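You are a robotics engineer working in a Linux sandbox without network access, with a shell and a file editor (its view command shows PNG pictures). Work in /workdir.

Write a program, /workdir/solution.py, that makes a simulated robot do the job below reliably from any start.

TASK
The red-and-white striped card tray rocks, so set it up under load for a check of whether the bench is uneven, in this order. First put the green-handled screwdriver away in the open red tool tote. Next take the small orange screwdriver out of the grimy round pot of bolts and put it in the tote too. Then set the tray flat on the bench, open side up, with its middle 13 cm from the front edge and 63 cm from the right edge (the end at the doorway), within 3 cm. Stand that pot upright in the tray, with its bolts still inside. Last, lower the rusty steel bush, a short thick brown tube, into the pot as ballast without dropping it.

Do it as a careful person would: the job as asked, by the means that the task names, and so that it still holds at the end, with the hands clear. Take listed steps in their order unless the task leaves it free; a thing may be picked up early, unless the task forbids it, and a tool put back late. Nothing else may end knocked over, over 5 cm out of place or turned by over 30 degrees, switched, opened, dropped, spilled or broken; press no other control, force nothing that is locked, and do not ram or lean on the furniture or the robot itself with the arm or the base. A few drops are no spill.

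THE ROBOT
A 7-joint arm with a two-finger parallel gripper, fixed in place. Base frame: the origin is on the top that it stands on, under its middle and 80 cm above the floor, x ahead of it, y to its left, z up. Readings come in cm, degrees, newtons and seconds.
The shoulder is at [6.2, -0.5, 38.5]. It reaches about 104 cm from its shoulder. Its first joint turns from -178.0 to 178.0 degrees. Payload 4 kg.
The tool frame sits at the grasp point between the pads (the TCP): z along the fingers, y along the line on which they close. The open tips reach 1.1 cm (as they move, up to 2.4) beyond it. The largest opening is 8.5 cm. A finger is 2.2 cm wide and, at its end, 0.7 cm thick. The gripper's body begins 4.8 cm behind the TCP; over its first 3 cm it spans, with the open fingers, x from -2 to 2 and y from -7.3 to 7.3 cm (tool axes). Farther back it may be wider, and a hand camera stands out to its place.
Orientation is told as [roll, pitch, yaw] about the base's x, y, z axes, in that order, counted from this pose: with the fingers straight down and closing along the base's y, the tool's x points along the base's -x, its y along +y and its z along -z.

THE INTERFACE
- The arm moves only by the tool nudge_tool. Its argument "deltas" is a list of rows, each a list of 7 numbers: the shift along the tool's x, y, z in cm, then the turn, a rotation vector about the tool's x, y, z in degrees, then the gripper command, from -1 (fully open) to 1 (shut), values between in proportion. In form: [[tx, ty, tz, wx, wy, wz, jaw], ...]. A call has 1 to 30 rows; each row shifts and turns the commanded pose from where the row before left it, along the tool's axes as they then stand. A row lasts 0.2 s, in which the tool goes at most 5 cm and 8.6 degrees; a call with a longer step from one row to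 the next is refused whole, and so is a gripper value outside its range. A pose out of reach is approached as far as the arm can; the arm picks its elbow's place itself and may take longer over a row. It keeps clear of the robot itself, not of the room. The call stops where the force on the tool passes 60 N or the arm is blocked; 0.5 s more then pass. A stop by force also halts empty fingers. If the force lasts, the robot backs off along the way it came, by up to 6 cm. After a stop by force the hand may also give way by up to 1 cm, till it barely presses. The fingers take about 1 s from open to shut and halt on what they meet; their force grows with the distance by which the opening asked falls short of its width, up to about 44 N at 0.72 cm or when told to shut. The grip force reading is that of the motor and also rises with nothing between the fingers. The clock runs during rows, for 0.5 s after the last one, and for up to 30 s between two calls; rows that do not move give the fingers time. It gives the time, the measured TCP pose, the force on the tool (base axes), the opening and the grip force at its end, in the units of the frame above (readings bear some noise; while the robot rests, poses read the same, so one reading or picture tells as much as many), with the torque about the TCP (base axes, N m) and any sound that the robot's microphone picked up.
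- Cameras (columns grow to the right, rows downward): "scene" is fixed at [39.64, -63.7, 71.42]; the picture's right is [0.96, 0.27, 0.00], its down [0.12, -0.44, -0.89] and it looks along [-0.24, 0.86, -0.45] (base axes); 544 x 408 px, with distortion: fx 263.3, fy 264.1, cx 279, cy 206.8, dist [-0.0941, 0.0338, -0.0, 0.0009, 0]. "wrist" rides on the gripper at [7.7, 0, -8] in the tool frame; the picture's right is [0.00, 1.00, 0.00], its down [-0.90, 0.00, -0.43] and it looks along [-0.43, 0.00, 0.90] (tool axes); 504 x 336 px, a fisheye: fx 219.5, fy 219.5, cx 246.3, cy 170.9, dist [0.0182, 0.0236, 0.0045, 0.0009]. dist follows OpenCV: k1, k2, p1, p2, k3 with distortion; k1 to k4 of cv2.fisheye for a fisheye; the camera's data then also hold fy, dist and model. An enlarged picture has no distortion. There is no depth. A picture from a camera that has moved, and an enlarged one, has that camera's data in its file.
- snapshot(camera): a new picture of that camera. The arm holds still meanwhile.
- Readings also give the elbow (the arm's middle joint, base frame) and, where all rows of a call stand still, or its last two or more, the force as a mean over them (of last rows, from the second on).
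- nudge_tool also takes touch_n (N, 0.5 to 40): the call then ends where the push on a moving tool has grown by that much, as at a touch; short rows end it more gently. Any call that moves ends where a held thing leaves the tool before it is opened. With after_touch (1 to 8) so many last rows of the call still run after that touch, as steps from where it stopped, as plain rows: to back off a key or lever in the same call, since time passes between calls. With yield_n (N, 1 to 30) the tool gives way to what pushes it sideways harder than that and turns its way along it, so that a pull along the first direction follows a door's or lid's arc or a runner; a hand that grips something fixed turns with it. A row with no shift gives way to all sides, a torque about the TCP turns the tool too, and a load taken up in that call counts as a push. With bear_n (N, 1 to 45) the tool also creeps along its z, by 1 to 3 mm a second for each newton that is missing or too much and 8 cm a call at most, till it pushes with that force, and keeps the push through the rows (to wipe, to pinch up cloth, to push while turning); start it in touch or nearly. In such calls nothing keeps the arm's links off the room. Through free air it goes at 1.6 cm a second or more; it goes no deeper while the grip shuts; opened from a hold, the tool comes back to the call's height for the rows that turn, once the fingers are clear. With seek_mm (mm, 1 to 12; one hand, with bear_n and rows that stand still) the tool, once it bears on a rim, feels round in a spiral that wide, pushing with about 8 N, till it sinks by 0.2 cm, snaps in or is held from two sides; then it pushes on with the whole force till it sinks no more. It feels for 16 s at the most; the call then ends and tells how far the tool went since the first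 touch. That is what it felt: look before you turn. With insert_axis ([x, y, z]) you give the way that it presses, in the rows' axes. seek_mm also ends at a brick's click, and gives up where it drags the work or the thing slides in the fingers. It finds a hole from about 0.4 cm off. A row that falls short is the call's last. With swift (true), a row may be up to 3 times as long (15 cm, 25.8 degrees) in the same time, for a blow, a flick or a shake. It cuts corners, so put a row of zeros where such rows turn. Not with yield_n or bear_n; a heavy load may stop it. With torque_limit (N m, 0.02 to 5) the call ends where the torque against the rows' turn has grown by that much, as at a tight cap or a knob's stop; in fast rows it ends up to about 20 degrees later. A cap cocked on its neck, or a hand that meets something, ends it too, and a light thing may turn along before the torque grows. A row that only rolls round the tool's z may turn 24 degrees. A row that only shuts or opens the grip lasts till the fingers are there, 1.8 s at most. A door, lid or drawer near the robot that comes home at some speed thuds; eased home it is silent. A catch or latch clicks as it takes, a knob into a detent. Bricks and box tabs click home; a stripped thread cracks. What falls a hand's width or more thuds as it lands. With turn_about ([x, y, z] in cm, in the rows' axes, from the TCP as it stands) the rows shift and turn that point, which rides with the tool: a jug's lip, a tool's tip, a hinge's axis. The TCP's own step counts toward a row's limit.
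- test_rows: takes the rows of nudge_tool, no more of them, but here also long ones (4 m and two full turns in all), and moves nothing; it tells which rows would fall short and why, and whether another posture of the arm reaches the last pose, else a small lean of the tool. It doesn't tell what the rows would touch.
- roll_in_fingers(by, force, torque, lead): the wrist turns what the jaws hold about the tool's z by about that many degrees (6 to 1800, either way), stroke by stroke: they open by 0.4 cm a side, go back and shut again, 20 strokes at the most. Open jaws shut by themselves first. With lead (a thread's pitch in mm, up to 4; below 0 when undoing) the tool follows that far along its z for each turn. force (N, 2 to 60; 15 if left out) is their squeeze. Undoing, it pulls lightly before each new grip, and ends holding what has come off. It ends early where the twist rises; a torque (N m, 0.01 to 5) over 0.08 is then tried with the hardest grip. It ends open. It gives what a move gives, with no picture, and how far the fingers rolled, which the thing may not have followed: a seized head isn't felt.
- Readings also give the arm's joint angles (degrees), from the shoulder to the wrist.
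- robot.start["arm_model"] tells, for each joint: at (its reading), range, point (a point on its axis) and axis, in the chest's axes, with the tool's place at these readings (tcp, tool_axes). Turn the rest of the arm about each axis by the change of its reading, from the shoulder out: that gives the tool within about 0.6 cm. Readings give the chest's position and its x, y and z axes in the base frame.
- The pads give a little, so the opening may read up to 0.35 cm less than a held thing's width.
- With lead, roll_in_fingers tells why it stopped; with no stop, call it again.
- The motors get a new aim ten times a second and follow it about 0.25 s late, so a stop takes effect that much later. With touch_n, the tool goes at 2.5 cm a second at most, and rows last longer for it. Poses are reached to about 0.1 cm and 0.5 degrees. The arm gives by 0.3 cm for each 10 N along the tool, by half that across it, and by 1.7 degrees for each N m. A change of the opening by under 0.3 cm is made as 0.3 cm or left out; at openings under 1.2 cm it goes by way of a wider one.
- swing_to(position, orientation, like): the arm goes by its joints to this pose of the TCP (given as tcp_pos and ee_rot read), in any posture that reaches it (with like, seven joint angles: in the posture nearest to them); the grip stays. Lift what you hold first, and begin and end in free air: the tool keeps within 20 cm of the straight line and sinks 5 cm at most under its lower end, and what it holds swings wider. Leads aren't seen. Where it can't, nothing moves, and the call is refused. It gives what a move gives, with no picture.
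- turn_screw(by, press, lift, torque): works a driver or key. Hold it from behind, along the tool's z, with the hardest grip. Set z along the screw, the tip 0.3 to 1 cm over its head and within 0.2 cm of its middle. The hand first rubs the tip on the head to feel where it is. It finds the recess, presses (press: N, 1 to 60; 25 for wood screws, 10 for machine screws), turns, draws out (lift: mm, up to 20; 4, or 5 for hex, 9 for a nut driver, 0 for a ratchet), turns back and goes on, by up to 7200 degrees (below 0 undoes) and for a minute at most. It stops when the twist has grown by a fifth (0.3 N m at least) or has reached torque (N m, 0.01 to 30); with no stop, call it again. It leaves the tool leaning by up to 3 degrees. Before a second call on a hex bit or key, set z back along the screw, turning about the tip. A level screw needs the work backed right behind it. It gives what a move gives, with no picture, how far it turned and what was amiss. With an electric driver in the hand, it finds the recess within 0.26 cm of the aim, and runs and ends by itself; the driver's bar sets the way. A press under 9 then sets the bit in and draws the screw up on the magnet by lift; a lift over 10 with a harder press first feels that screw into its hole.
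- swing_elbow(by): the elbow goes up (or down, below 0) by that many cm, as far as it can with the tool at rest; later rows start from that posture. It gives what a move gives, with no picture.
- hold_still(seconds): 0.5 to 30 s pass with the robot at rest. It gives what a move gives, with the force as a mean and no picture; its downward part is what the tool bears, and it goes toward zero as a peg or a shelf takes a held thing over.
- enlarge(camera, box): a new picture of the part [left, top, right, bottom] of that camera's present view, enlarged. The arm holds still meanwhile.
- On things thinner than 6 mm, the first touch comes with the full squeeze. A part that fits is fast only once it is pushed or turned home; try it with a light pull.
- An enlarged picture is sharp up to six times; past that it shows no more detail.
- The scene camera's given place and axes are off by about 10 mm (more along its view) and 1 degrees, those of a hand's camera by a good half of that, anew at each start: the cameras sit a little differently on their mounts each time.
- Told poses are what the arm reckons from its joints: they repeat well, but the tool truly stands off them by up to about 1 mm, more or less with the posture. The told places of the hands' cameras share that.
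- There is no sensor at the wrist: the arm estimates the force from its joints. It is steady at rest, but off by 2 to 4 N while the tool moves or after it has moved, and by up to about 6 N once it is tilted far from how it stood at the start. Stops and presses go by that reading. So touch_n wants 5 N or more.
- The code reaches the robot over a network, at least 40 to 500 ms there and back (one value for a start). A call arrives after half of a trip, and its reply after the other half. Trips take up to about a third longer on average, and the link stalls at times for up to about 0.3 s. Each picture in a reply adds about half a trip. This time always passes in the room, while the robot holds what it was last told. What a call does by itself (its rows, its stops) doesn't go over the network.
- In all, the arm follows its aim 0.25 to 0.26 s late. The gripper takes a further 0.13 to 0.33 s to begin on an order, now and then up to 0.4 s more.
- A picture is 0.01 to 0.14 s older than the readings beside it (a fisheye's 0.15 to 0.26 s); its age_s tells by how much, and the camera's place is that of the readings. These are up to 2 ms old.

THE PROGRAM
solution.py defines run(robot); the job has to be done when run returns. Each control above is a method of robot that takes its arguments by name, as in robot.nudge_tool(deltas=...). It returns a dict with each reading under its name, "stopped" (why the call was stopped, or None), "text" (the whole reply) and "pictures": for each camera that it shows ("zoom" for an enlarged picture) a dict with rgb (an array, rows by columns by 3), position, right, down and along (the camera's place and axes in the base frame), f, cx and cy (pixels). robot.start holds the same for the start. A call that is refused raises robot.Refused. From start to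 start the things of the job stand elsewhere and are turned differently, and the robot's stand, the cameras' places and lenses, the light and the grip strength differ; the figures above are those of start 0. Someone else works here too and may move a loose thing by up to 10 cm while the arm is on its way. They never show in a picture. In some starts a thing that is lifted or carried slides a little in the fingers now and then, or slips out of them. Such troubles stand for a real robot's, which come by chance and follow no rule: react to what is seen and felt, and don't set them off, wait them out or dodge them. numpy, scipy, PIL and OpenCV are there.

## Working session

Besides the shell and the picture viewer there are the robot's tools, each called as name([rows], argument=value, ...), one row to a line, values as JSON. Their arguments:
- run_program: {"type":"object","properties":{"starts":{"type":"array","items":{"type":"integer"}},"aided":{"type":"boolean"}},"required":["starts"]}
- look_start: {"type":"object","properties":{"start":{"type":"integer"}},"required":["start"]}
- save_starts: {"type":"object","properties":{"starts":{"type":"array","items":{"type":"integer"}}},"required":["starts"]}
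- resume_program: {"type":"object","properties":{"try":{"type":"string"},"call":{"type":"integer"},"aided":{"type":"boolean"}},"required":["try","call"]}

Start 0 reads:
time: 0.0
tcp_pos: [40.71, 21.26, 47.94]
ee_rot: [0.0, 0.0, 0.0]
force: [0.0, 0.0, 0.0]
moment: [0.0, 0.0, 0.0]
gripper_width: 8.5
gripper_force: 0.1
joint angles: [18.6, 13.7, -17.0, 77.9, 3.9, 89.0, 144.8]
elbow: [15.4, 2.59, 79.4]
chest position: [-0.01, -0.0, 38.48]
chest axes: [[1.0, 0.0, 0.0], [0.0, 1.0, 0.0], [0.0, 0.0, 1.0]]
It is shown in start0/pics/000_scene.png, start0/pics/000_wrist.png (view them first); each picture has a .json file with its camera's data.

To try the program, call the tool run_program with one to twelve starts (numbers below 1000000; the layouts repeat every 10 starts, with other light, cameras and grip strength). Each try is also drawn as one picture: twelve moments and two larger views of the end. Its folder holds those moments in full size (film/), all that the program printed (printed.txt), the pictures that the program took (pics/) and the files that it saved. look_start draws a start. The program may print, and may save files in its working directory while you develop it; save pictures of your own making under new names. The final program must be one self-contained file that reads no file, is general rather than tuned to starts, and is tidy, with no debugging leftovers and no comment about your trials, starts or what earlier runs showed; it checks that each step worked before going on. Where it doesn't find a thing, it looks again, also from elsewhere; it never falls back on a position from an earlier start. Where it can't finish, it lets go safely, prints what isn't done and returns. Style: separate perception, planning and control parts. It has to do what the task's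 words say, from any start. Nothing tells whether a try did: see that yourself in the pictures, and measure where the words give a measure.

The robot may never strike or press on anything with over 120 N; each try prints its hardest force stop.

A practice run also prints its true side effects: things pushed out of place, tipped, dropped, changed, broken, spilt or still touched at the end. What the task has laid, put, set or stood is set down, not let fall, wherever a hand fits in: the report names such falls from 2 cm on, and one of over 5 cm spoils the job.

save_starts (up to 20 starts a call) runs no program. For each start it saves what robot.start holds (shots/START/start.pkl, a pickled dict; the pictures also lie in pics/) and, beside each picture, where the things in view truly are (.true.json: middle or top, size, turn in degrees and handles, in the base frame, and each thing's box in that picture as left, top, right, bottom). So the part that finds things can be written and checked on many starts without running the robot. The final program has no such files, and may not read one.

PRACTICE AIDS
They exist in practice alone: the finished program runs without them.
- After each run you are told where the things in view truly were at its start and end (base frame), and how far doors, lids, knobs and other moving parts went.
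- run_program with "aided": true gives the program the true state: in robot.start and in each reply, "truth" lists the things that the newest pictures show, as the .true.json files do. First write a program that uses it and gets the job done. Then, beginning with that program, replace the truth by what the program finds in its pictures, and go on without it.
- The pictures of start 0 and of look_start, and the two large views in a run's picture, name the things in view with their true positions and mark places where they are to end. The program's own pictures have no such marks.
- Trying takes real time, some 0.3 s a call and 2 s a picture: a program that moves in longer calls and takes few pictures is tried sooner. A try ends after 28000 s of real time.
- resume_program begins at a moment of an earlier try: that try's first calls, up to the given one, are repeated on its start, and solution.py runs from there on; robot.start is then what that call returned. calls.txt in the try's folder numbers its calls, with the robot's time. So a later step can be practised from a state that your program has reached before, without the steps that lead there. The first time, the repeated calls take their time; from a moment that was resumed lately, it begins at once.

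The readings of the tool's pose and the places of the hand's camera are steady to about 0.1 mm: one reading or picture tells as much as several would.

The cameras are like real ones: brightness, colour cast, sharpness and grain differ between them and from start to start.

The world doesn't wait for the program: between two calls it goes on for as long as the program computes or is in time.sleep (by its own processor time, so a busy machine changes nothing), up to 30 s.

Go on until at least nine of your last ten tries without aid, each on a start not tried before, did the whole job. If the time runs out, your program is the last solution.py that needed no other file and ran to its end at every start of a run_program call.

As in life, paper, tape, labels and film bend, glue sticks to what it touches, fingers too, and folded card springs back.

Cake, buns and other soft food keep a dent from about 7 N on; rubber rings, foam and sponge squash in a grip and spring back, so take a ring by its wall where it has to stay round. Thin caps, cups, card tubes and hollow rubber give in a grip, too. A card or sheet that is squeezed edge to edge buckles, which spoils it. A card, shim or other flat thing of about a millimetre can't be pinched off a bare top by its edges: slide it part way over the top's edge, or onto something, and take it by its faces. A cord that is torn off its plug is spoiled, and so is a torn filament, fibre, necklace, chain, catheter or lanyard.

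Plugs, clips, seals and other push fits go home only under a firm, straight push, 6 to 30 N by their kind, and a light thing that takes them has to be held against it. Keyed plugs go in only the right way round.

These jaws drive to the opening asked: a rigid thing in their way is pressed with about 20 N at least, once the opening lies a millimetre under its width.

```bash
cd /workdir; ls -laR . | head -50; cat start0/pics/*.json; nproc; free -g; python3 -c "import cv2, scipy, numpy, sys; print(cv2.__version__, scipy.__version__, numpy.__version__, sys.version)"; pip list 2>/dev/null
```

```text
.:
total 16
drwxr-xr-x  4 agent agent 4096 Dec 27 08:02 .
drwxr-xr-x 22 root  root  4096 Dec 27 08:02 ..
drwxr-xr-x  2 agent agent 4096 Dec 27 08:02 pics
drwxr-xr-x  3 agent agent 4096 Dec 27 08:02 start0

./pics:
total 8
drwxr-xr-x 2 agent agent 4096 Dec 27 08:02 .
drwxr-xr-x 4 agent agent 4096 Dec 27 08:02 ..

./start0:
total 12
drwxr-xr-x 3 agent agent 4096 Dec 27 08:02 .
drwxr-xr-x 4 agent agent 4096 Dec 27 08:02 ..
drwxr-xr-x 2 agent agent 4096 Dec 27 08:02 pics

./start0/pics:
total 624
drwxr-xr-x 2 agent agent   4096 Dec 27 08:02 .
drwxr-xr-x 3 agent agent   4096 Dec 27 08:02 ..
-rw-r--r-- 1 agent agent    270 Jan  1  1970 000_scene.json
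-rw-r--r-- 1 agent agent 352404 Jan  1  1970 000_scene.png
-rw-r--r-- 1 agent agent    265 Jan  1  1970 000_wrist.json
-rw-r--r-- 1 agent agent 265222 Jan  1  1970 000_wrist.png
{"position": [39.64, -63.7, 71.42], "right": [0.9632, 0.2688, 0.0], "down": [0.1214, -0.4352, -0.8921], "along": [-0.2398, 0.8593, -0.4518], "f": 263.3, "cx": 279.0, "cy": 206.8, "fy": 264.1, "dist": [-0.0941, 0.0338, -0.0, 0.0009, 0], "model": "radial", "age_s": 0.074}{"position": [32.97, 21.2, 56.04], "right": [0.0016, 1.0, 0.0004], "down": [0.9033, -0.0017, 0.429], "along": [0.429, -0.0004, -0.9033], "f": 219.5, "cx": 246.3, "cy": 170.9, "fy": 219.5, "dist": [0.0182, 0.0236, 0.0045, 0.0009], "model": "fisheye", "age_s": 0.222}2
               total        used        free      shared  buff/cache   available
Mem:               3           0           3           0           0           3
Swap:              0           0           0
4.12.0 1.16.1 2.3.5 3.13.15 (main, Aug  5 2026, 12:25:43) [GCC 15.3.0]
```

View /workdir/start0/pics/000_scene.png

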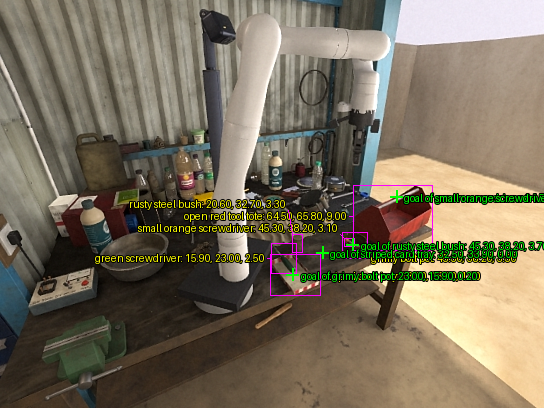

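View /workdir/start0/pics/000_wrist.png

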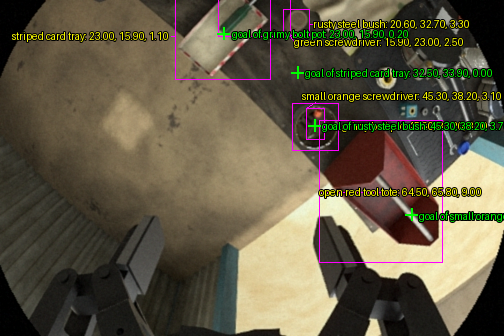

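save_starts(starts=[0,1,2,3,4,5,6,7,8,9,10,11,12,13,14,15,16,17,18,19])

```text
shots/0: start.pkl, pics/000_scene.true.json, pics/000_wrist.true.json
shots/1: start.pkl, pics/000_scene.true.json, pics/000_wrist.true.json
shots/2: start.pkl, pics/000_scene.true.json, pics/000_wrist.true.json
shots/3: start.pkl, pics/000_scene.true.json, pics/000_wrist.true.json
shots/4: start.pkl, pics/000_scene.true.json, pics/000_wrist.true.json
shots/5: start.pkl, pics/000_scene.true.json, pics/000_wrist.true.json
shots/6: start.pkl, pics/000_scene.true.json, pics/000_wrist.true.json
shots/7: start.pkl, pics/000_scene.true.json, pics/000_wrist.true.json
shots/8: start.pkl, pics/000_scene.true.json, pics/000_wrist.true.json
shots/9: start.pkl, pics/000_scene.true.json, pics/000_wrist.true.json
shots/10: start.pkl, pics/000_scene.true.json, pics/000_wrist.true.json
shots/11: start.pkl, pics/000_scene.true.json, pics/000_wrist.true.json
shots/12: start.pkl, pics/000_scene.true.json, pics/000_wrist.true.json
shots/13: start.pkl, pics/000_scene.true.json, pics/000_wrist.true.json
shots/14: start.pkl, pics/000_scene.true.json, pics/000_wrist.true.json
shots/15: start.pkl, pics/000_scene.true.json, pics/000_wrist.true.json
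shots/16: start.pkl, pics/000_scene.true.json, pics/000_wrist.true.json
shots/17: start.pkl, pics/000_scene.true.json, pics/000_wrist.true.json
shots/18: start.pkl, pics/000_scene.true.json, pics/000_wrist.true.json
shots/19: start.pkl, pics/000_scene.true.json, pics/000_wrist.true.json
```

```bash
cd /workdir; ls -R shots | head -40; ls pics | head; cat shots/0/pics/*.true.json
```

```text
shots:
0
1
10
11
12
13
14
15
16
17
18
19
2
3
4
5
6
7
8
9

shots/0:
pics
start.pkl

shots/0/pics:
000_scene.json
000_scene.png
000_scene.true.json
000_wrist.json
000_wrist.png
000_wrist.true.json

shots/1:
pics
start.pkl

shots/1/pics:
000_scene.json
{"time_s": 0.0, "things": [{"name": "green screwdriver", "centre": [15.9, 23.0, 2.5], "size": [20.1, 2.4, 2.8], "yaw": 135.0, "tilt": 4, "foot_top_z": [0.4, 4.5], "box": [271, 243, 296, 273]}, {"name": "open red tool tote", "centre": [64.5, 65.8, 9.0], "size": [41.2, 20.0, 18.0], "yaw": 53.0, "tilt": 0, "foot_top_z": [0.0, 18.0], "box": [353, 185, 432, 250]}, {"name": "small orange screwdriver", "centre": [45.3, 38.2, 3.1], "size": [1.6, 1.6, 10.0], "yaw": 60.0, "tilt": 58, "foot_top_z": [-0.5, 6.7], "box": [344, 238, 354, 246]}, {"name": "striped card tray", "centre": [23.0, 15.9, 1.1], "size": [18.8, 10.8, 2.1], "yaw": 135.0, "tilt": 0, "foot_top_z": [0.0, 2.1], "box": [270, 254, 320, 295]}, {"name": "bench front strip", "top": [32.5, 33.9, 0.0], "size": [116.0, 25.0], "yaw": 45.0}, {"name": "grimy bolt pot", "centre": [45.3, 38.2, 3.3], "size": [10.2, 10.2, 6.6], "yaw": 45.0, "tilt": 0, "foot_top_z": [0.0, 6.6], "box": [342, 232, 367, 258]}, {"name": "striped card tray", "top": [23.0, 15.9, 0.2], "size": [17.0, 9.0], "yaw": 135.0}, {"name": "rusty steel bush", "centre": [20.6, 32.7, 3.3], "size": [4.2, 4.2, 6.6], "yaw": 156.0, "tilt":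 0, "foot_top_z": [0.0, 6.6], "box": [292, 234, 302, 252]}]}{"time_s": 0.0, "things": [{"name": "green screwdriver", "centre": [15.9, 23.0, 2.5], "size": [20.1, 2.4, 2.8], "yaw": 135.0, "tilt": 4, "foot_top_z": [0.4, 4.5], "box": [218, -27, 290, 36]}, {"name": "open red tool tote", "centre": [64.5, 65.8, 9.0], "size": [41.2, 20.0, 18.0], "yaw": 53.0, "tilt": 0, "foot_top_z": [0.0, 18.0], "box": [319, 120, 442, 262]}, {"name": "small orange screwdriver", "centre": [45.3, 38.2, 3.1], "size": [1.6, 1.6, 10.0], "yaw": 60.0, "tilt": 58, "foot_top_z": [-0.5, 6.7], "box": [306, 108, 324, 139]}, {"name": "striped card tray", "centre": [23.0, 15.9, 1.1], "size": [18.8, 10.8, 2.1], "yaw": 135.0, "tilt": 0, "foot_top_z": [0.0, 2.1], "box": [175, -11, 270, 79]}, {"name": "bench front strip", "top": [32.5, 33.9, 0.0], "size": [116.0, 25.0], "yaw": 45.0}, {"name": "grimy bolt pot", "centre": [45.3, 38.2, 3.3], "size": [10.2, 10.2, 6.6], "yaw": 45.0, "tilt": 0, "foot_top_z": [0.0, 6.6], "box": [292, 103, 338, 150]}, {"name": "striped card tray", "top": [23.0, 15.9, 0.2], "size": [17.0, 9.0], "yaw": 135.0}, {"name": "rusty steel bush", "centre": [20.6, 32.7, 3.3], "size": [4.2, 4.2, 6.6], "yaw": 156.0, "tilt": 0, "foot_top_z": [0.0, 6.6], "box": [283, 9, 309, 35]}]}
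```

```bash
cd /workdir; python3 - <<'E'
import pickle, json, numpy as np
np.set_printoptions(suppress=True, precision=3)
s=pickle.load(open('shots/0/start.pkl','rb'))
for k,v in s.items():
    if k=='pictures':
        for c,p in v.items(): print(c,{a:(b.shape if a=='rgb' else b) for a,b in p.items()})
    else: print(k,':',v)
for i in range(20):
    s=pickle.load(open(f'shots/{i}/start.pkl','rb'))
    print('---',i,s['tcp_pos'],s['ee_rot'],s['pictures']['scene']['position'],s['pictures']['scene']['f'])
    t=json.load(open(f'shots/{i}/pics/000_scene.true.json'))
    if i<12:
      for th in sorted(t['things'],key=lambda t:t['name']):
        print('   ',{k:v for k,v in th.items() if k!='box'})
E
```

```text
stopped : None
text : time: 0.0
tcp_pos: [40.71, 21.26, 47.94]
ee_rot: [0.0, 0.0, 0.0]
force: [0.0, 0.0, 0.0]
moment: [0.0, 0.0, 0.0]
gripper_width: 8.5
gripper_force: 0.1
joint angles: [18.6, 13.7, -17.0, 77.9, 3.9, 89.0, 144.8]
elbow: [15.4, 2.59, 79.4]
chest position: [-0.01, -0.0, 38.48]
chest axes: [[1.0, 0.0, 0.0], [0.0, 1.0, 0.0], [0.0, 0.0, 1.0]]
time : 0.0
tcp_pos : [40.71, 21.26, 47.94]
ee_rot : [0.0, 0.0, 0.0]
force : [0.0, 0.0, 0.0]
moment : [0.0, 0.0, 0.0]
gripper_width : 8.5
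gripper_force : 0.1
joint angles : [18.6, 13.7, -17.0, 77.9, 3.9, 89.0, 144.8]
elbow : [15.4, 2.59, 79.4]
chest position : [-0.01, -0.0, 38.48]
chest axes : [[1.0, 0.0, 0.0], [0.0, 1.0, 0.0], [0.0, 0.0, 1.0]]
scene {'position': array([ 39.64, -63.7 ,  71.42]), 'right': array([0.963, 0.269, 0.   ]), 'down': array([ 0.121, -0.435, -0.892]), 'along': array([-0.24 ,  0.859, -0.452]), 'f': 263.3, 'cx': 279.0, 'cy': 206.8, 'fy': 264.1, 'dist': array([-0.094,  0.034, -0.   ,  0.001,  0.   ]), 'model': 'radial', 'age_s': 0.074, 'rgb': (408, 544, 3)}
wrist {'position': array([32.97, 21.2 , 56.04]), 'right': array([0.002, 1.   , 0.   ]), 'down': array([ 0.903, -0.002,  0.429]), 'along': array([ 0.429, -0.   , -0.903]), 'f': 219.5, 'cx': 246.3, 'cy': 170.9, 'fy': 219.5, 'dist': array([0.018, 0.024, 0.004, 0.001]), 'model': 'fisheye', 'age_s': 0.222, 'rgb': (336, 504, 3)}
arm_model : {'at': [18.64, 13.69, -16.97, 77.91, 3.95, 88.99, 144.76], 'range': [[-175.0, 175.0], [-126.0, 126.0], [-175.0, 175.0], [2.0, 145.0], [-175.0, 175.0], [-117.0, 117.0], [-175.0, 175.0]], 'point': [[6.0, 0.0, -12.83], [6.17, -0.51, 0.0], [11.09, 0.48, 20.44], [15.44, 2.59, 40.93], [32.1, 15.13, 40.6], [40.74, 21.25, 40.41], [40.73, 21.27, 23.67]], 'axis': [[0.0, 0.0, 1.0], [-0.3196, 0.9476, 0.0], [-0.2242, -0.0756, -0.9716], [-0.5744, 0.8156, 0.0691], [-0.8168, -0.5767, 0.0179], [-0.5768, 0.8169, 0.0002], [0.0003, -0.0001, 1.0]], 'slides': [False, False, False, False, False, False, False], 'tcp': [40.72, 21.27, 9.46], 'tool_axes': [[-1.0, 0.0003, 0.0003], [0.0003, 1.0, 0.0001], [-0.0003, 0.0001, -1.0]]}
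--- 0 [40.71, 21.26, 47.94] [0.0, 0.0, 0.0] [ 39.64 -63.7   71.42] 263.3
    {'name': 'bench front strip', 'top': [32.5, 33.9, 0.0], 'size': [116.0, 25.0], 'yaw': 45.0}
    {'name': 'green screwdriver', 'centre': [15.9, 23.0, 2.5], 'size': [20.1, 2.4, 2.8], 'yaw': 135.0, 'tilt': 4, 'foot_top_z': [0.4, 4.5]}
    {'name': 'grimy bolt pot', 'centre': [45.3, 38.2, 3.3], 'size': [10.2, 10.2, 6.6], 'yaw': 45.0, 'tilt': 0, 'foot_top_z': [0.0, 6.6]}
    {'name': 'open red tool tote', 'centre': [64.5, 65.8, 9.0], 'size': [41.2, 20.0, 18.0], 'yaw': 53.0, 'tilt': 0, 'foot_top_z': [0.0, 18.0]}
    {'name': 'rusty steel bush', 'centre': [20.6, 32.7, 3.3], 'size': [4.2, 4.2, 6.6], 'yaw': 156.0, 'tilt': 0, 'foot_top_z': [0.0, 6.6]}
    {'name': 'small orange screwdriver', 'centre': [45.3, 38.2, 3.1], 'size': [1.6, 1.6, 10.0], 'yaw': 60.0, 'tilt': 58, 'foot_top_z': [-0.5, 6.7]}
    {'name': 'striped card tray', 'centre': [23.0, 15.9, 1.1], 'size': [18.8, 10.8, 2.1], 'yaw': 135.0, 'tilt': 0, 'foot_top_z': [0.0, 2.1]}
    {'name': 'striped card tray', 'top': [23.0, 15.9, 0.2], 'size': [17.0, 9.0], 'yaw': 135.0}
--- 1 [40.88, -21.04, 49.22] [0.0, 0.0, 0.0] [  5.61 -63.88  71.88] 276.0
    {'name': 'bench front strip', 'top': [47.0, 1.0, 0.0], 'size': [116.0, 25.0], 'yaw': 0.0}
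    {'name': 'green screwdriver', 'centre': [42.4, 9.4, 2.5], 'size': [20.1, 2.4, 2.8], 'yaw': 90.0, 'tilt': 4, 'foot_top_z': [0.4, 4.5]}
    {'name': 'grimy bolt pot', 'centre': [59.0, -5.0, 3.3], 'size': [10.2, 10.2, 6.6], 'yaw': 0.0, 'tilt': 0, 'foot_top_z': [0.0, 6.6]}
    {'name': 'open red tool tote', 'centre': [88.0, 1.0, 9.0], 'size': [41.2, 20.0, 18.0], 'yaw': 0.0, 'tilt': 0, 'foot_top_z': [0.0, 18.0]}
    {'name': 'rusty steel bush', 'centre': [61.0, 5.5, 3.3], 'size': [4.2, 4.2, 6.6], 'yaw': 165.0, 'tilt': 0, 'foot_top_z': [0.0, 6.6]}
    {'name': 'small orange screwdriver', 'centre': [59.1, -5.0, 3.1], 'size': [1.6, 1.6, 10.0], 'yaw': 15.0, 'tilt': 58, 'foot_top_z': [-0.5, 6.7]}
    {'name': 'striped card tray', 'centre': [42.4, -0.6, 1.1], 'size': [18.8, 10.8, 2.1], 'yaw': 90.0, 'tilt': 0, 'foot_top_z': [0.0, 2.1]}
    {'name': 'striped card tray', 'top': [42.4, -0.6, 0.2], 'size': [17.0, 9.0], 'yaw': 90.0}
--- 2 [41.84, 0.02, 46.01] [0.0, -0.1, -0.1] [ 5.74 64.08 71.16] 289.2
    {'name': 'bench front strip', 'top': [32.5, 33.9, 0.0], 'size': [116.0, 25.0], 'yaw': 45.0}
    {'name': 'green screwdriver', 'centre': [14.3, 25.7, 2.5], 'size': [20.1, 2.4, 2.8], 'yaw': 135.0, 'tilt': 4, 'foot_top_z': [0.4, 4.5]}
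    {'name': 'grimy bolt pot', 'centre': [45.3, 38.2, 3.3], 'size': [10.2, 10.2, 6.6], 'yaw': 45.0, 'tilt': 0, 'foot_top_z': [0.0, 6.6]}
    {'name': 'open red tool tote', 'centre': [61.5, 62.9, 9.0], 'size': [41.2, 20.0, 18.0], 'yaw': 45.0, 'tilt': 0, 'foot_top_z': [0.0, 18.0]}
    {'name': 'rusty steel bush', 'centre': [31.7, 47.5, 3.3], 'size': [4.2, 4.2, 6.6], 'yaw': -135.0, 'tilt': 0, 'foot_top_z': [0.0, 6.6]}
    {'name': 'small orange screwdriver', 'centre': [45.4, 38.2, 3.1], 'size': [1.6, 1.6, 10.0], 'yaw': 60.0, 'tilt': 58, 'foot_top_z': [-0.5, 6.7]}
    {'name': 'striped card tray', 'centre': [21.4, 18.6, 1.1], 'size': [18.8, 10.8, 2.1], 'yaw': 135.0, 'tilt': 0, 'foot_top_z': [0.0, 2.1]}
    {'name': 'striped card tray', 'top': [21.4, 18.6, 0.2], 'size': [17.0, 9.0], 'yaw': 135.0}
--- 3 [41.53, 26.47, 41.37] [0.0, -0.1, 0.1] [ 39.99 -48.68  55.37] 300.1
    {'name': 'bench front strip', 'top': [47.0, 1.0, 0.0], 'size': [116.0, 25.0], 'yaw': 0.0}
    {'name': 'black knurled idle screw', 'centre': [68.0, 25.7, 11.2], 'size': [1.9, 1.8, 3.2], 'yaw': -102.0, 'tilt': 61, 'foot_top_z': [9.6, 12.8]}
    {'name': 'black-lidded gas reducer', 'centre': [66.7, 33.3, 5.8], 'size': [17.1, 12.7, 18.8], 'yaw': -102.0, 'tilt': 61, 'foot_top_z': [-4.4, 15.9]}
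    {'name': 'floral cloth', 'centre': [32.2, 31.8, 0.4], 'corners': [[53.0, 49.3, 0.1], [10.6, 47.7, 0.1], [11.6, 13.4, 0.1], [53.0, 14.9, 0.1]], 'top_z': 2.0, 'own_corners': [[11.6, 13.4, 0.1], [53.0, 14.9, 0.1], [53.0, 49.3, 0.1], [10.6, 47.7, 0.1]], 'lies_open': 0.84}
    {'name': 'green screwdriver', 'centre': [29.9, 5.8, 2.5], 'size': [20.1, 2.4, 2.8], 'yaw': 90.0, 'tilt': 4, 'foot_top_z': [0.4, 4.5]}
    {'name': 'grimy bolt pot', 'centre': [59.0, -5.0, 3.3], 'size': [10.2, 10.2, 6.6], 'yaw': 0.0, 'tilt': 0, 'foot_top_z': [0.0, 6.6]}
    {'name': 'open red tool tote', 'centre': [88.0, 1.0, 9.0], 'size': [41.2, 20.0, 18.0], 'yaw': 0.0, 'tilt': 0, 'foot_top_z': [0.0, 18.0]}
    {'name': 'rusty steel bush', 'centre': [43.6, -3.7, 3.3], 'size': [4.2, 4.2, 6.6], 'yaw': 136.0, 'tilt': 0, 'foot_top_z': [0.0, 6.6]}
    {'name': 'small orange screwdriver', 'centre': [59.1, -5.0, 3.1], 'size': [1.6, 1.6, 10.0], 'yaw': 15.0, 'tilt': 58, 'foot_top_z': [-0.5, 6.7]}
    {'name': 'striped card tray', 'centre': [29.9, -4.2, 1.1], 'size': [18.8, 10.8, 2.1], 'yaw': 90.0, 'tilt': 0, 'foot_top_z': [0.0, 2.1]}
    {'name': 'striped card tray', 'top': [29.9, -4.2, 0.2], 'size': [17.0, 9.0], 'yaw': 90.0}
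--- 4 [13.05, 44.02, 42.35] [-0.1, 0.0, 0.0] [ 40.13 -63.77  72.82] 301.3
    {'name': 'bench front strip', 'top': [32.5, 33.9, 0.0], 'size': [116.0, 25.0], 'yaw': 45.0}
    {'name': 'black knurled idle screw', 'centre': [30.0, 66.3, 11.2], 'size': [1.9, 1.8, 3.2], 'yaw': -57.0, 'tilt': 61, 'foot_top_z': [9.6, 12.8]}
    {'name': 'black-lidded gas reducer', 'centre': [23.7, 70.7, 5.8], 'size': [17.1, 12.7, 18.8], 'yaw': -57.0, 'tilt': 61, 'foot_top_z': [-4.4, 15.9]}
    {'name': 'floral cloth', 'centre': [0.3, 45.3, 0.4], 'corners': [[2.6, 72.3, 0.1], [-26.3, 41.2, 0.1], [-1.2, 17.6, 0.1], [26.9, 48.1, 0.1]], 'top_z': 2.0, 'own_corners': [[-1.2, 17.6, 0.1], [26.9, 48.1, 0.1], [2.6, 72.3, 0.1], [-26.3, 41.2, 0.1]], 'lies_open': 0.84}
    {'name': 'green screwdriver', 'centre': [14.8, 31.9, 2.5], 'size': [20.1, 2.4, 2.8], 'yaw': 135.0, 'tilt': 4, 'foot_top_z': [0.4, 4.5]}
    {'name': 'grimy bolt pot', 'centre': [45.3, 38.2, 3.3], 'size': [10.2, 10.2, 6.6], 'yaw': 45.0, 'tilt': 0, 'foot_top_z': [0.0, 6.6]}
    {'name': 'open red tool tote', 'centre': [61.5, 62.9, 9.0], 'size': [41.2, 20.0, 18.0], 'yaw': 45.0, 'tilt': 0, 'foot_top_z': [0.0, 18.0]}
    {'name': 'rusty steel bush', 'centre': [31.9, 33.7, 3.3], 'size': [4.2, 4.2, 6.6], 'yaw': 164.0, 'tilt': 0, 'foot_top_z': [0.0, 6.6]}
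    {'name': 'small orange screwdriver', 'centre': [45.4, 38.2, 3.1], 'size': [1.6, 1.6, 10.0], 'yaw': 60.0, 'tilt': 58, 'foot_top_z': [-0.5, 6.7]}
    {'name': 'striped card tray', 'centre': [21.9, 24.8, 1.1], 'size': [18.8, 10.8, 2.1], 'yaw': 135.0, 'tilt': 0, 'foot_top_z': [0.0, 2.1]}
    {'name': 'striped card tray', 'top': [21.9, 24.8, 0.2], 'size': [17.0, 9.0], 'yaw': 135.0}
--- 5 [43.83, -13.88, 45.64] [0.0, 0.0, 0.0] [  5.71 -49.2   71.05] 283.7
    {'name': 'bench front strip', 'top': [47.0, 1.0, 0.0], 'size': [116.0, 25.0], 'yaw': 0.0}
    {'name': 'green screwdriver', 'centre': [33.2, 7.9, 2.5], 'size': [20.1, 2.4, 2.8], 'yaw': 90.0, 'tilt': 4, 'foot_top_z': [0.4, 4.5]}
    {'name': 'grimy bolt pot', 'centre': [59.0, -5.0, 3.3], 'size': [10.2, 10.2, 6.6], 'yaw': 0.0, 'tilt': 0, 'foot_top_z': [0.0, 6.6]}
    {'name': 'open red tool tote', 'centre': [93.2, -1.0, 9.0], 'size': [41.2, 20.0, 18.0], 'yaw': 172.0, 'tilt': 0, 'foot_top_z': [0.0, 18.0]}
    {'name': 'rusty steel bush', 'centre': [44.6, 8.8, 3.3], 'size': [4.2, 4.2, 6.6], 'yaw': 115.0, 'tilt': 0, 'foot_top_z': [0.0, 6.6]}
    {'name': 'small orange screwdriver', 'centre': [59.1, -5.0, 3.1], 'size': [1.6, 1.6, 10.0], 'yaw': 15.0, 'tilt': 58, 'foot_top_z': [-0.5, 6.7]}
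    {'name': 'striped card tray', 'centre': [33.2, -2.1, 1.1], 'size': [18.8, 10.8, 2.1], 'yaw': 90.0, 'tilt': 0, 'foot_top_z': [0.0, 2.1]}
    {'name': 'striped card tray', 'top': [33.2, -2.1, 0.2], 'size': [17.0, 9.0], 'yaw': 90.0}
--- 6 [37.57, -2.48, 48.62] [0.0, 0.0, 0.1] [  5.57 -49.06  71.67] 278.5
    {'name': 'bench front strip', 'top': [47.0, 1.0, 0.0], 'size': [116.0, 25.0], 'yaw': 0.0}
    {'name': 'green screwdriver', 'centre': [42.1, 5.5, 2.5], 'size': [20.1, 2.4, 2.8], 'yaw': 90.0, 'tilt': 4, 'foot_top_z': [0.4, 4.5]}
    {'name': 'grimy bolt pot', 'centre': [59.0, -5.0, 3.3], 'size': [10.2, 10.2, 6.6], 'yaw': 0.0, 'tilt': 0, 'foot_top_z': [0.0, 6.6]}
    {'name': 'open red tool tote', 'centre': [88.0, 1.0, 9.0], 'size': [41.2, 20.0, 18.0], 'yaw': 0.0, 'tilt': 0, 'foot_top_z': [0.0, 18.0]}
    {'name': 'rusty steel bush', 'centre': [62.1, 7.9, 3.3], 'size': [4.2, 4.2, 6.6], 'yaw': 150.0, 'tilt': 0, 'foot_top_z': [0.0, 6.6]}
    {'name': 'small orange screwdriver', 'centre': [59.1, -5.0, 3.1], 'size': [1.6, 1.6, 10.0], 'yaw': 15.0, 'tilt': 58, 'foot_top_z': [-0.5, 6.7]}
    {'name': 'striped card tray', 'centre': [42.1, -4.5, 1.1], 'size': [18.8, 10.8, 2.1], 'yaw': 90.0, 'tilt': 0, 'foot_top_z': [0.0, 2.1]}
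    {'name': 'striped card tray', 'top': [42.1, -4.5, 0.2], 'size': [17.0, 9.0], 'yaw': 90.0}
--- 7 [8.75, 36.55, 43.87] [-0.1, 0.0, 0.0] [ 5.84 64.07 56.84] 279.4
    {'name': 'bench front strip', 'top': [32.5, 33.9, 0.0], 'size': [116.0, 25.0], 'yaw': 45.0}
    {'name': 'green screwdriver', 'centre': [16.2, 23.8, 2.5], 'size': [20.1, 2.4, 2.8], 'yaw': 135.0, 'tilt': 4, 'foot_top_z': [0.4, 4.5]}
    {'name': 'grimy bolt pot', 'centre': [45.3, 38.2, 3.3], 'size': [10.2, 10.2, 6.6], 'yaw': 45.0, 'tilt': 0, 'foot_top_z': [0.0, 6.6]}
    {'name': 'open red tool tote', 'centre': [61.5, 62.9, 9.0], 'size': [41.2, 20.0, 18.0], 'yaw': 45.0, 'tilt': 0, 'foot_top_z': [0.0, 18.0]}
    {'name': 'rusty steel bush', 'centre': [32.0, 34.9, 3.3], 'size': [4.2, 4.2, 6.6], 'yaw': 87.0, 'tilt': 0, 'foot_top_z': [0.0, 6.6]}
    {'name': 'small orange screwdriver', 'centre': [45.4, 38.2, 3.1], 'size': [1.6, 1.6, 10.0], 'yaw': 60.0, 'tilt': 58, 'foot_top_z': [-0.5, 6.7]}
    {'name': 'striped card tray', 'centre': [23.3, 16.8, 1.1], 'size': [18.8, 10.8, 2.1], 'yaw': 135.0, 'tilt': 0, 'foot_top_z': [0.0, 2.1]}
    {'name': 'striped card tray', 'top': [23.3, 16.8, 0.2], 'size': [17.0, 9.0], 'yaw': 135.0}
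--- 8 [45.82, -4.03, 47.99] [0.0, -0.1, 0.0] [ 22.05 -63.57  55.63] 241.7
    {'name': 'bench front strip', 'top': [42.0, 1.0, 0.0], 'size': [116.0, 25.0], 'yaw': 0.0}
    {'name': 'green screwdriver', 'centre': [30.5, 8.9, 2.5], 'size': [20.1, 2.4, 2.8], 'yaw': 90.0, 'tilt': 4, 'foot_top_z': [0.4, 4.5]}
    {'name': 'grimy bolt pot', 'centre': [54.0, -5.0, 3.3], 'size': [10.2, 10.2, 6.6], 'yaw': 0.0, 'tilt': 0, 'foot_top_z': [0.0, 6.6]}
    {'name': 'open red tool tote', 'centre': [83.0, 1.0, 9.0], 'size': [41.2, 20.0, 18.0], 'yaw': 0.0, 'tilt': 0, 'foot_top_z': [0.0, 18.0]}
    {'name': 'rusty steel bush', 'centre': [48.5, 3.7, 3.3], 'size': [4.2, 4.2, 6.6], 'yaw': 3.0, 'tilt': 0, 'foot_top_z': [0.0, 6.6]}
    {'name': 'small orange screwdriver', 'centre': [54.1, -5.0, 3.1], 'size': [1.6, 1.6, 10.0], 'yaw': 15.0, 'tilt': 58, 'foot_top_z': [-0.5, 6.7]}
    {'name': 'striped card tray', 'centre': [30.5, -1.1, 1.1], 'size': [18.8, 10.8, 2.1], 'yaw': 90.0, 'tilt': 0, 'foot_top_z': [0.0, 2.1]}
    {'name': 'striped card tray', 'top': [30.5, -1.1, 0.2], 'size': [17.0, 9.0], 'yaw': 90.0}
--- 9 [42.68, 2.02, 46.45] [0.1, 0.0, 0.1] [  5.78 -49.28  71.04] 265.3
    {'name': 'bench front strip', 'top': [47.0, 1.0, 0.0], 'size': [116.0, 25.0], 'yaw': 0.0}
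    {'name': 'green screwdriver', 'centre': [40.6, 5.9, 2.5], 'size': [20.1, 2.4, 2.8], 'yaw': 90.0, 'tilt': 4, 'foot_top_z': [0.4, 4.5]}
    {'name': 'grimy bolt pot', 'centre': [59.0, -5.0, 3.3], 'size': [10.2, 10.2, 6.6], 'yaw': 0.0, 'tilt': 0, 'foot_top_z': [0.0, 6.6]}
    {'name': 'open red tool tote', 'centre': [94.7, -0.3, 9.0], 'size': [41.2, 20.0, 18.0], 'yaw': 173.0, 'tilt': 0, 'foot_top_z': [0.0, 18.0]}
    {'name': 'rusty steel bush', 'centre': [56.1, 8.6, 3.3], 'size': [4.2, 4.2, 6.6], 'yaw': -52.0, 'tilt': 0, 'foot_top_z': [0.0, 6.6]}
    {'name': 'small orange screwdriver', 'centre': [59.1, -5.0, 3.1], 'size': [1.6, 1.6, 10.0], 'yaw': 15.0, 'tilt': 58, 'foot_top_z': [-0.5, 6.7]}
    {'name': 'striped card tray', 'centre': [40.6, -4.1, 1.1], 'size': [18.8, 10.8, 2.1], 'yaw': 90.0, 'tilt': 0, 'foot_top_z': [0.0, 2.1]}
    {'name': 'striped card tray', 'top': [40.6, -4.1, 0.2], 'size': [17.0, 9.0], 'yaw': 90.0}
--- 10 [52.85, 14.02, 43.59] [0.0, 0.0, -0.1] [ 5.71 64.14 71.09] 267.4
    {'name': 'bench front strip', 'top': [32.5, 33.9, 0.0], 'size': [116.0, 25.0], 'yaw': 45.0}
    {'name': 'green screwdriver', 'centre': [15.9, 23.0, 2.5], 'size': [20.1, 2.4, 2.8], 'yaw': 135.0, 'tilt': 4, 'foot_top_z': [0.4, 4.5]}
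    {'name': 'grimy bolt pot', 'centre': [45.3, 38.2, 3.3], 'size': [10.2, 10.2, 6.6], 'yaw': 45.0, 'tilt': 0, 'foot_top_z': [0.0, 6.6]}
    {'name': 'open red tool tote', 'centre': [64.5, 65.8, 9.0], 'size': [41.2, 20.0, 18.0], 'yaw': 53.0, 'tilt': 0, 'foot_top_z': [0.0, 18.0]}
    {'name': 'rusty steel bush', 'centre': [20.6, 32.7, 3.3], 'size': [4.2, 4.2, 6.6], 'yaw': 156.0, 'tilt': 0, 'foot_top_z': [0.0, 6.6]}
    {'name': 'small orange screwdriver', 'centre': [45.3, 38.2, 3.1], 'size': [1.6, 1.6, 10.0], 'yaw': 60.0, 'tilt': 58, 'foot_top_z': [-0.5, 6.7]}
    {'name': 'striped card tray', 'centre': [23.0, 15.9, 1.1], 'size': [18.8, 10.8, 2.1], 'yaw': 135.0, 'tilt': 0, 'foot_top_z': [0.0, 2.1]}
    {'name': 'striped card tray', 'top': [23.0, 15.9, 0.2], 'size': [17.0, 9.0], 'yaw': 135.0}
--- 11 [50.85, 19.23, 42.34] [0.0, 0.0, 0.0] [ 40.12 -63.77  71.84] 273.4
    {'name': 'bench front strip', 'top': [47.0, 1.0, 0.0], 'size': [116.0, 25.0], 'yaw': 0.0}
    {'name': 'black knurled idle screw', 'centre': [68.0, 25.7, 11.2], 'size': [1.9, 1.8, 3.2], 'yaw': -102.0, 'tilt': 61, 'foot_top_z': [9.6, 12.8]}
    {'name': 'black-lidded gas reducer', 'centre': [66.7, 33.3, 5.8], 'size': [17.1, 12.7, 18.8], 'yaw': -102.0, 'tilt': 61, 'foot_top_z': [-4.4, 15.9]}
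    {'name': 'green screwdriver', 'centre': [42.4, 9.4, 2.5], 'size': [20.1, 2.4, 2.8], 'yaw': 90.0, 'tilt': 4, 'foot_top_z': [0.4, 4.5]}
    {'name': 'grimy bolt pot', 'centre': [59.0, -5.0, 3.3], 'size': [10.2, 10.2, 6.6], 'yaw': 0.0, 'tilt': 0, 'foot_top_z': [0.0, 6.6]}
    {'name': 'open red tool tote', 'centre': [88.0, 1.0, 9.0], 'size': [41.2, 20.0, 18.0], 'yaw': 0.0, 'tilt': 0, 'foot_top_z': [0.0, 18.0]}
    {'name': 'rusty steel bush', 'centre': [61.0, 5.5, 3.3], 'size': [4.2, 4.2, 6.6], 'yaw': 165.0, 'tilt': 0, 'foot_top_z': [0.0, 6.6]}
    {'name': 'small orange screwdriver', 'centre': [59.1, -5.0, 3.1], 'size': [1.6, 1.6, 10.0], 'yaw': 15.0, 'tilt': 58, 'foot_top_z': [-0.5, 6.7]}
    {'name': 'striped card tray', 'centre': [42.4, -0.6, 1.1], 'size': [18.8, 10.8, 2.1], 'yaw': 90.0, 'tilt': 0, 'foot_top_z': [0.0, 2.1]}
    {'name': 'striped card tray', 'top': [42.4, -0.6, 0.2], 'size': [17.0, 9.0], 'yaw': 90.0}
    {'name': 'thread tape spool', 'centre': [64.0, 19.5, 1.3], 'size': [5.6, 5.3, 1.6], 'yaw': 10.0, 'tilt': 0, 'foot_top_z': [0.5, 2.2]}
--- 12 [6.4, 37.06, 48.52] [0.0, 0.0, 0.0] [ 39.43 -63.72  55.57] 305.5
--- 13 [36.76, 22.67, 50.1] [0.0, 0.0, 0.0] [  5.74 -64.03  71.22] 293.7
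--- 14 [47.08, 9.38, 39.86] [0.0, 0.0, 0.0] [ 22.15 -48.95  72.61] 309.1
--- 15 [47.15, 4.58, 41.56] [0.0, -0.1, -0.1] [  5.52 -63.84  71.29] 301.6
--- 16 [41.57, -21.07, 49.05] [0.0, 0.0, -0.1] [  5.17 -63.71  71.92] 261.6
--- 17 [52.1, 15.44, 40.68] [0.0, -0.1, 0.0] [ 5.95 49.27 56.77] 200.1
--- 18 [27.21, -25.95, 49.45] [0.0, 0.0, 0.0] [ 22.14 -48.64  55.48] 215.7
--- 19 [39.92, 22.77, 46.4] [0.1, 0.0, -0.1] [  5.75 -49.27  71.02] 242.8
```

```bash
cd /workdir; mkdir -p dev view; cat > dev/mont.py <<'E'
import sys, cv2, numpy as np
def mont(files, cols, out, scale=1.0, labels=True):
    ims=[cv2.imread(f) if isinstance(f,str) else f for f in files]
    h=max(i.shape[0] for i in ims); w=max(i.shape[1] for i in ims)
    rows=(len(ims)+cols-1)//cols
    M=np.zeros((rows*h,cols*w,3),np.uint8)
    for k,i in enumerate(ims):
        r,c=divmod(k,cols)
        M[r*h:r*h+i.shape[0],c*w:c*w+i.shape[1]]=i
        if labels:
            t=files[k][-28:] if isinstance(files[k],str) else str(k)
            cv2.putText(M,t,(c*w+3,r*h+14),0,0.45,(0,255,255),1)
    if scale!=1: M=cv2.resize(M,None,fx=scale,fy=scale,interpolation=cv2.INTER_AREA if scale<1 else cv2.INTER_CUBIC)
    cv2.imwrite(out,M)
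if __name__=='__main__':
    mont(sys.argv[4:],int(sys.argv[2]),sys.argv[1],float(sys.argv[3]))
E
python3 dev/mont.py view/a.png 3 1 shots/{0,1,2,3,4,5,6,7,8}/pics/000_scene.png; python3 dev/mont.py view/b.png 3 1 shots/{0,1,2,3,4,5,6,7,8,9,10,11}/pics/000_wrist.png
```

```text
(no output)
```

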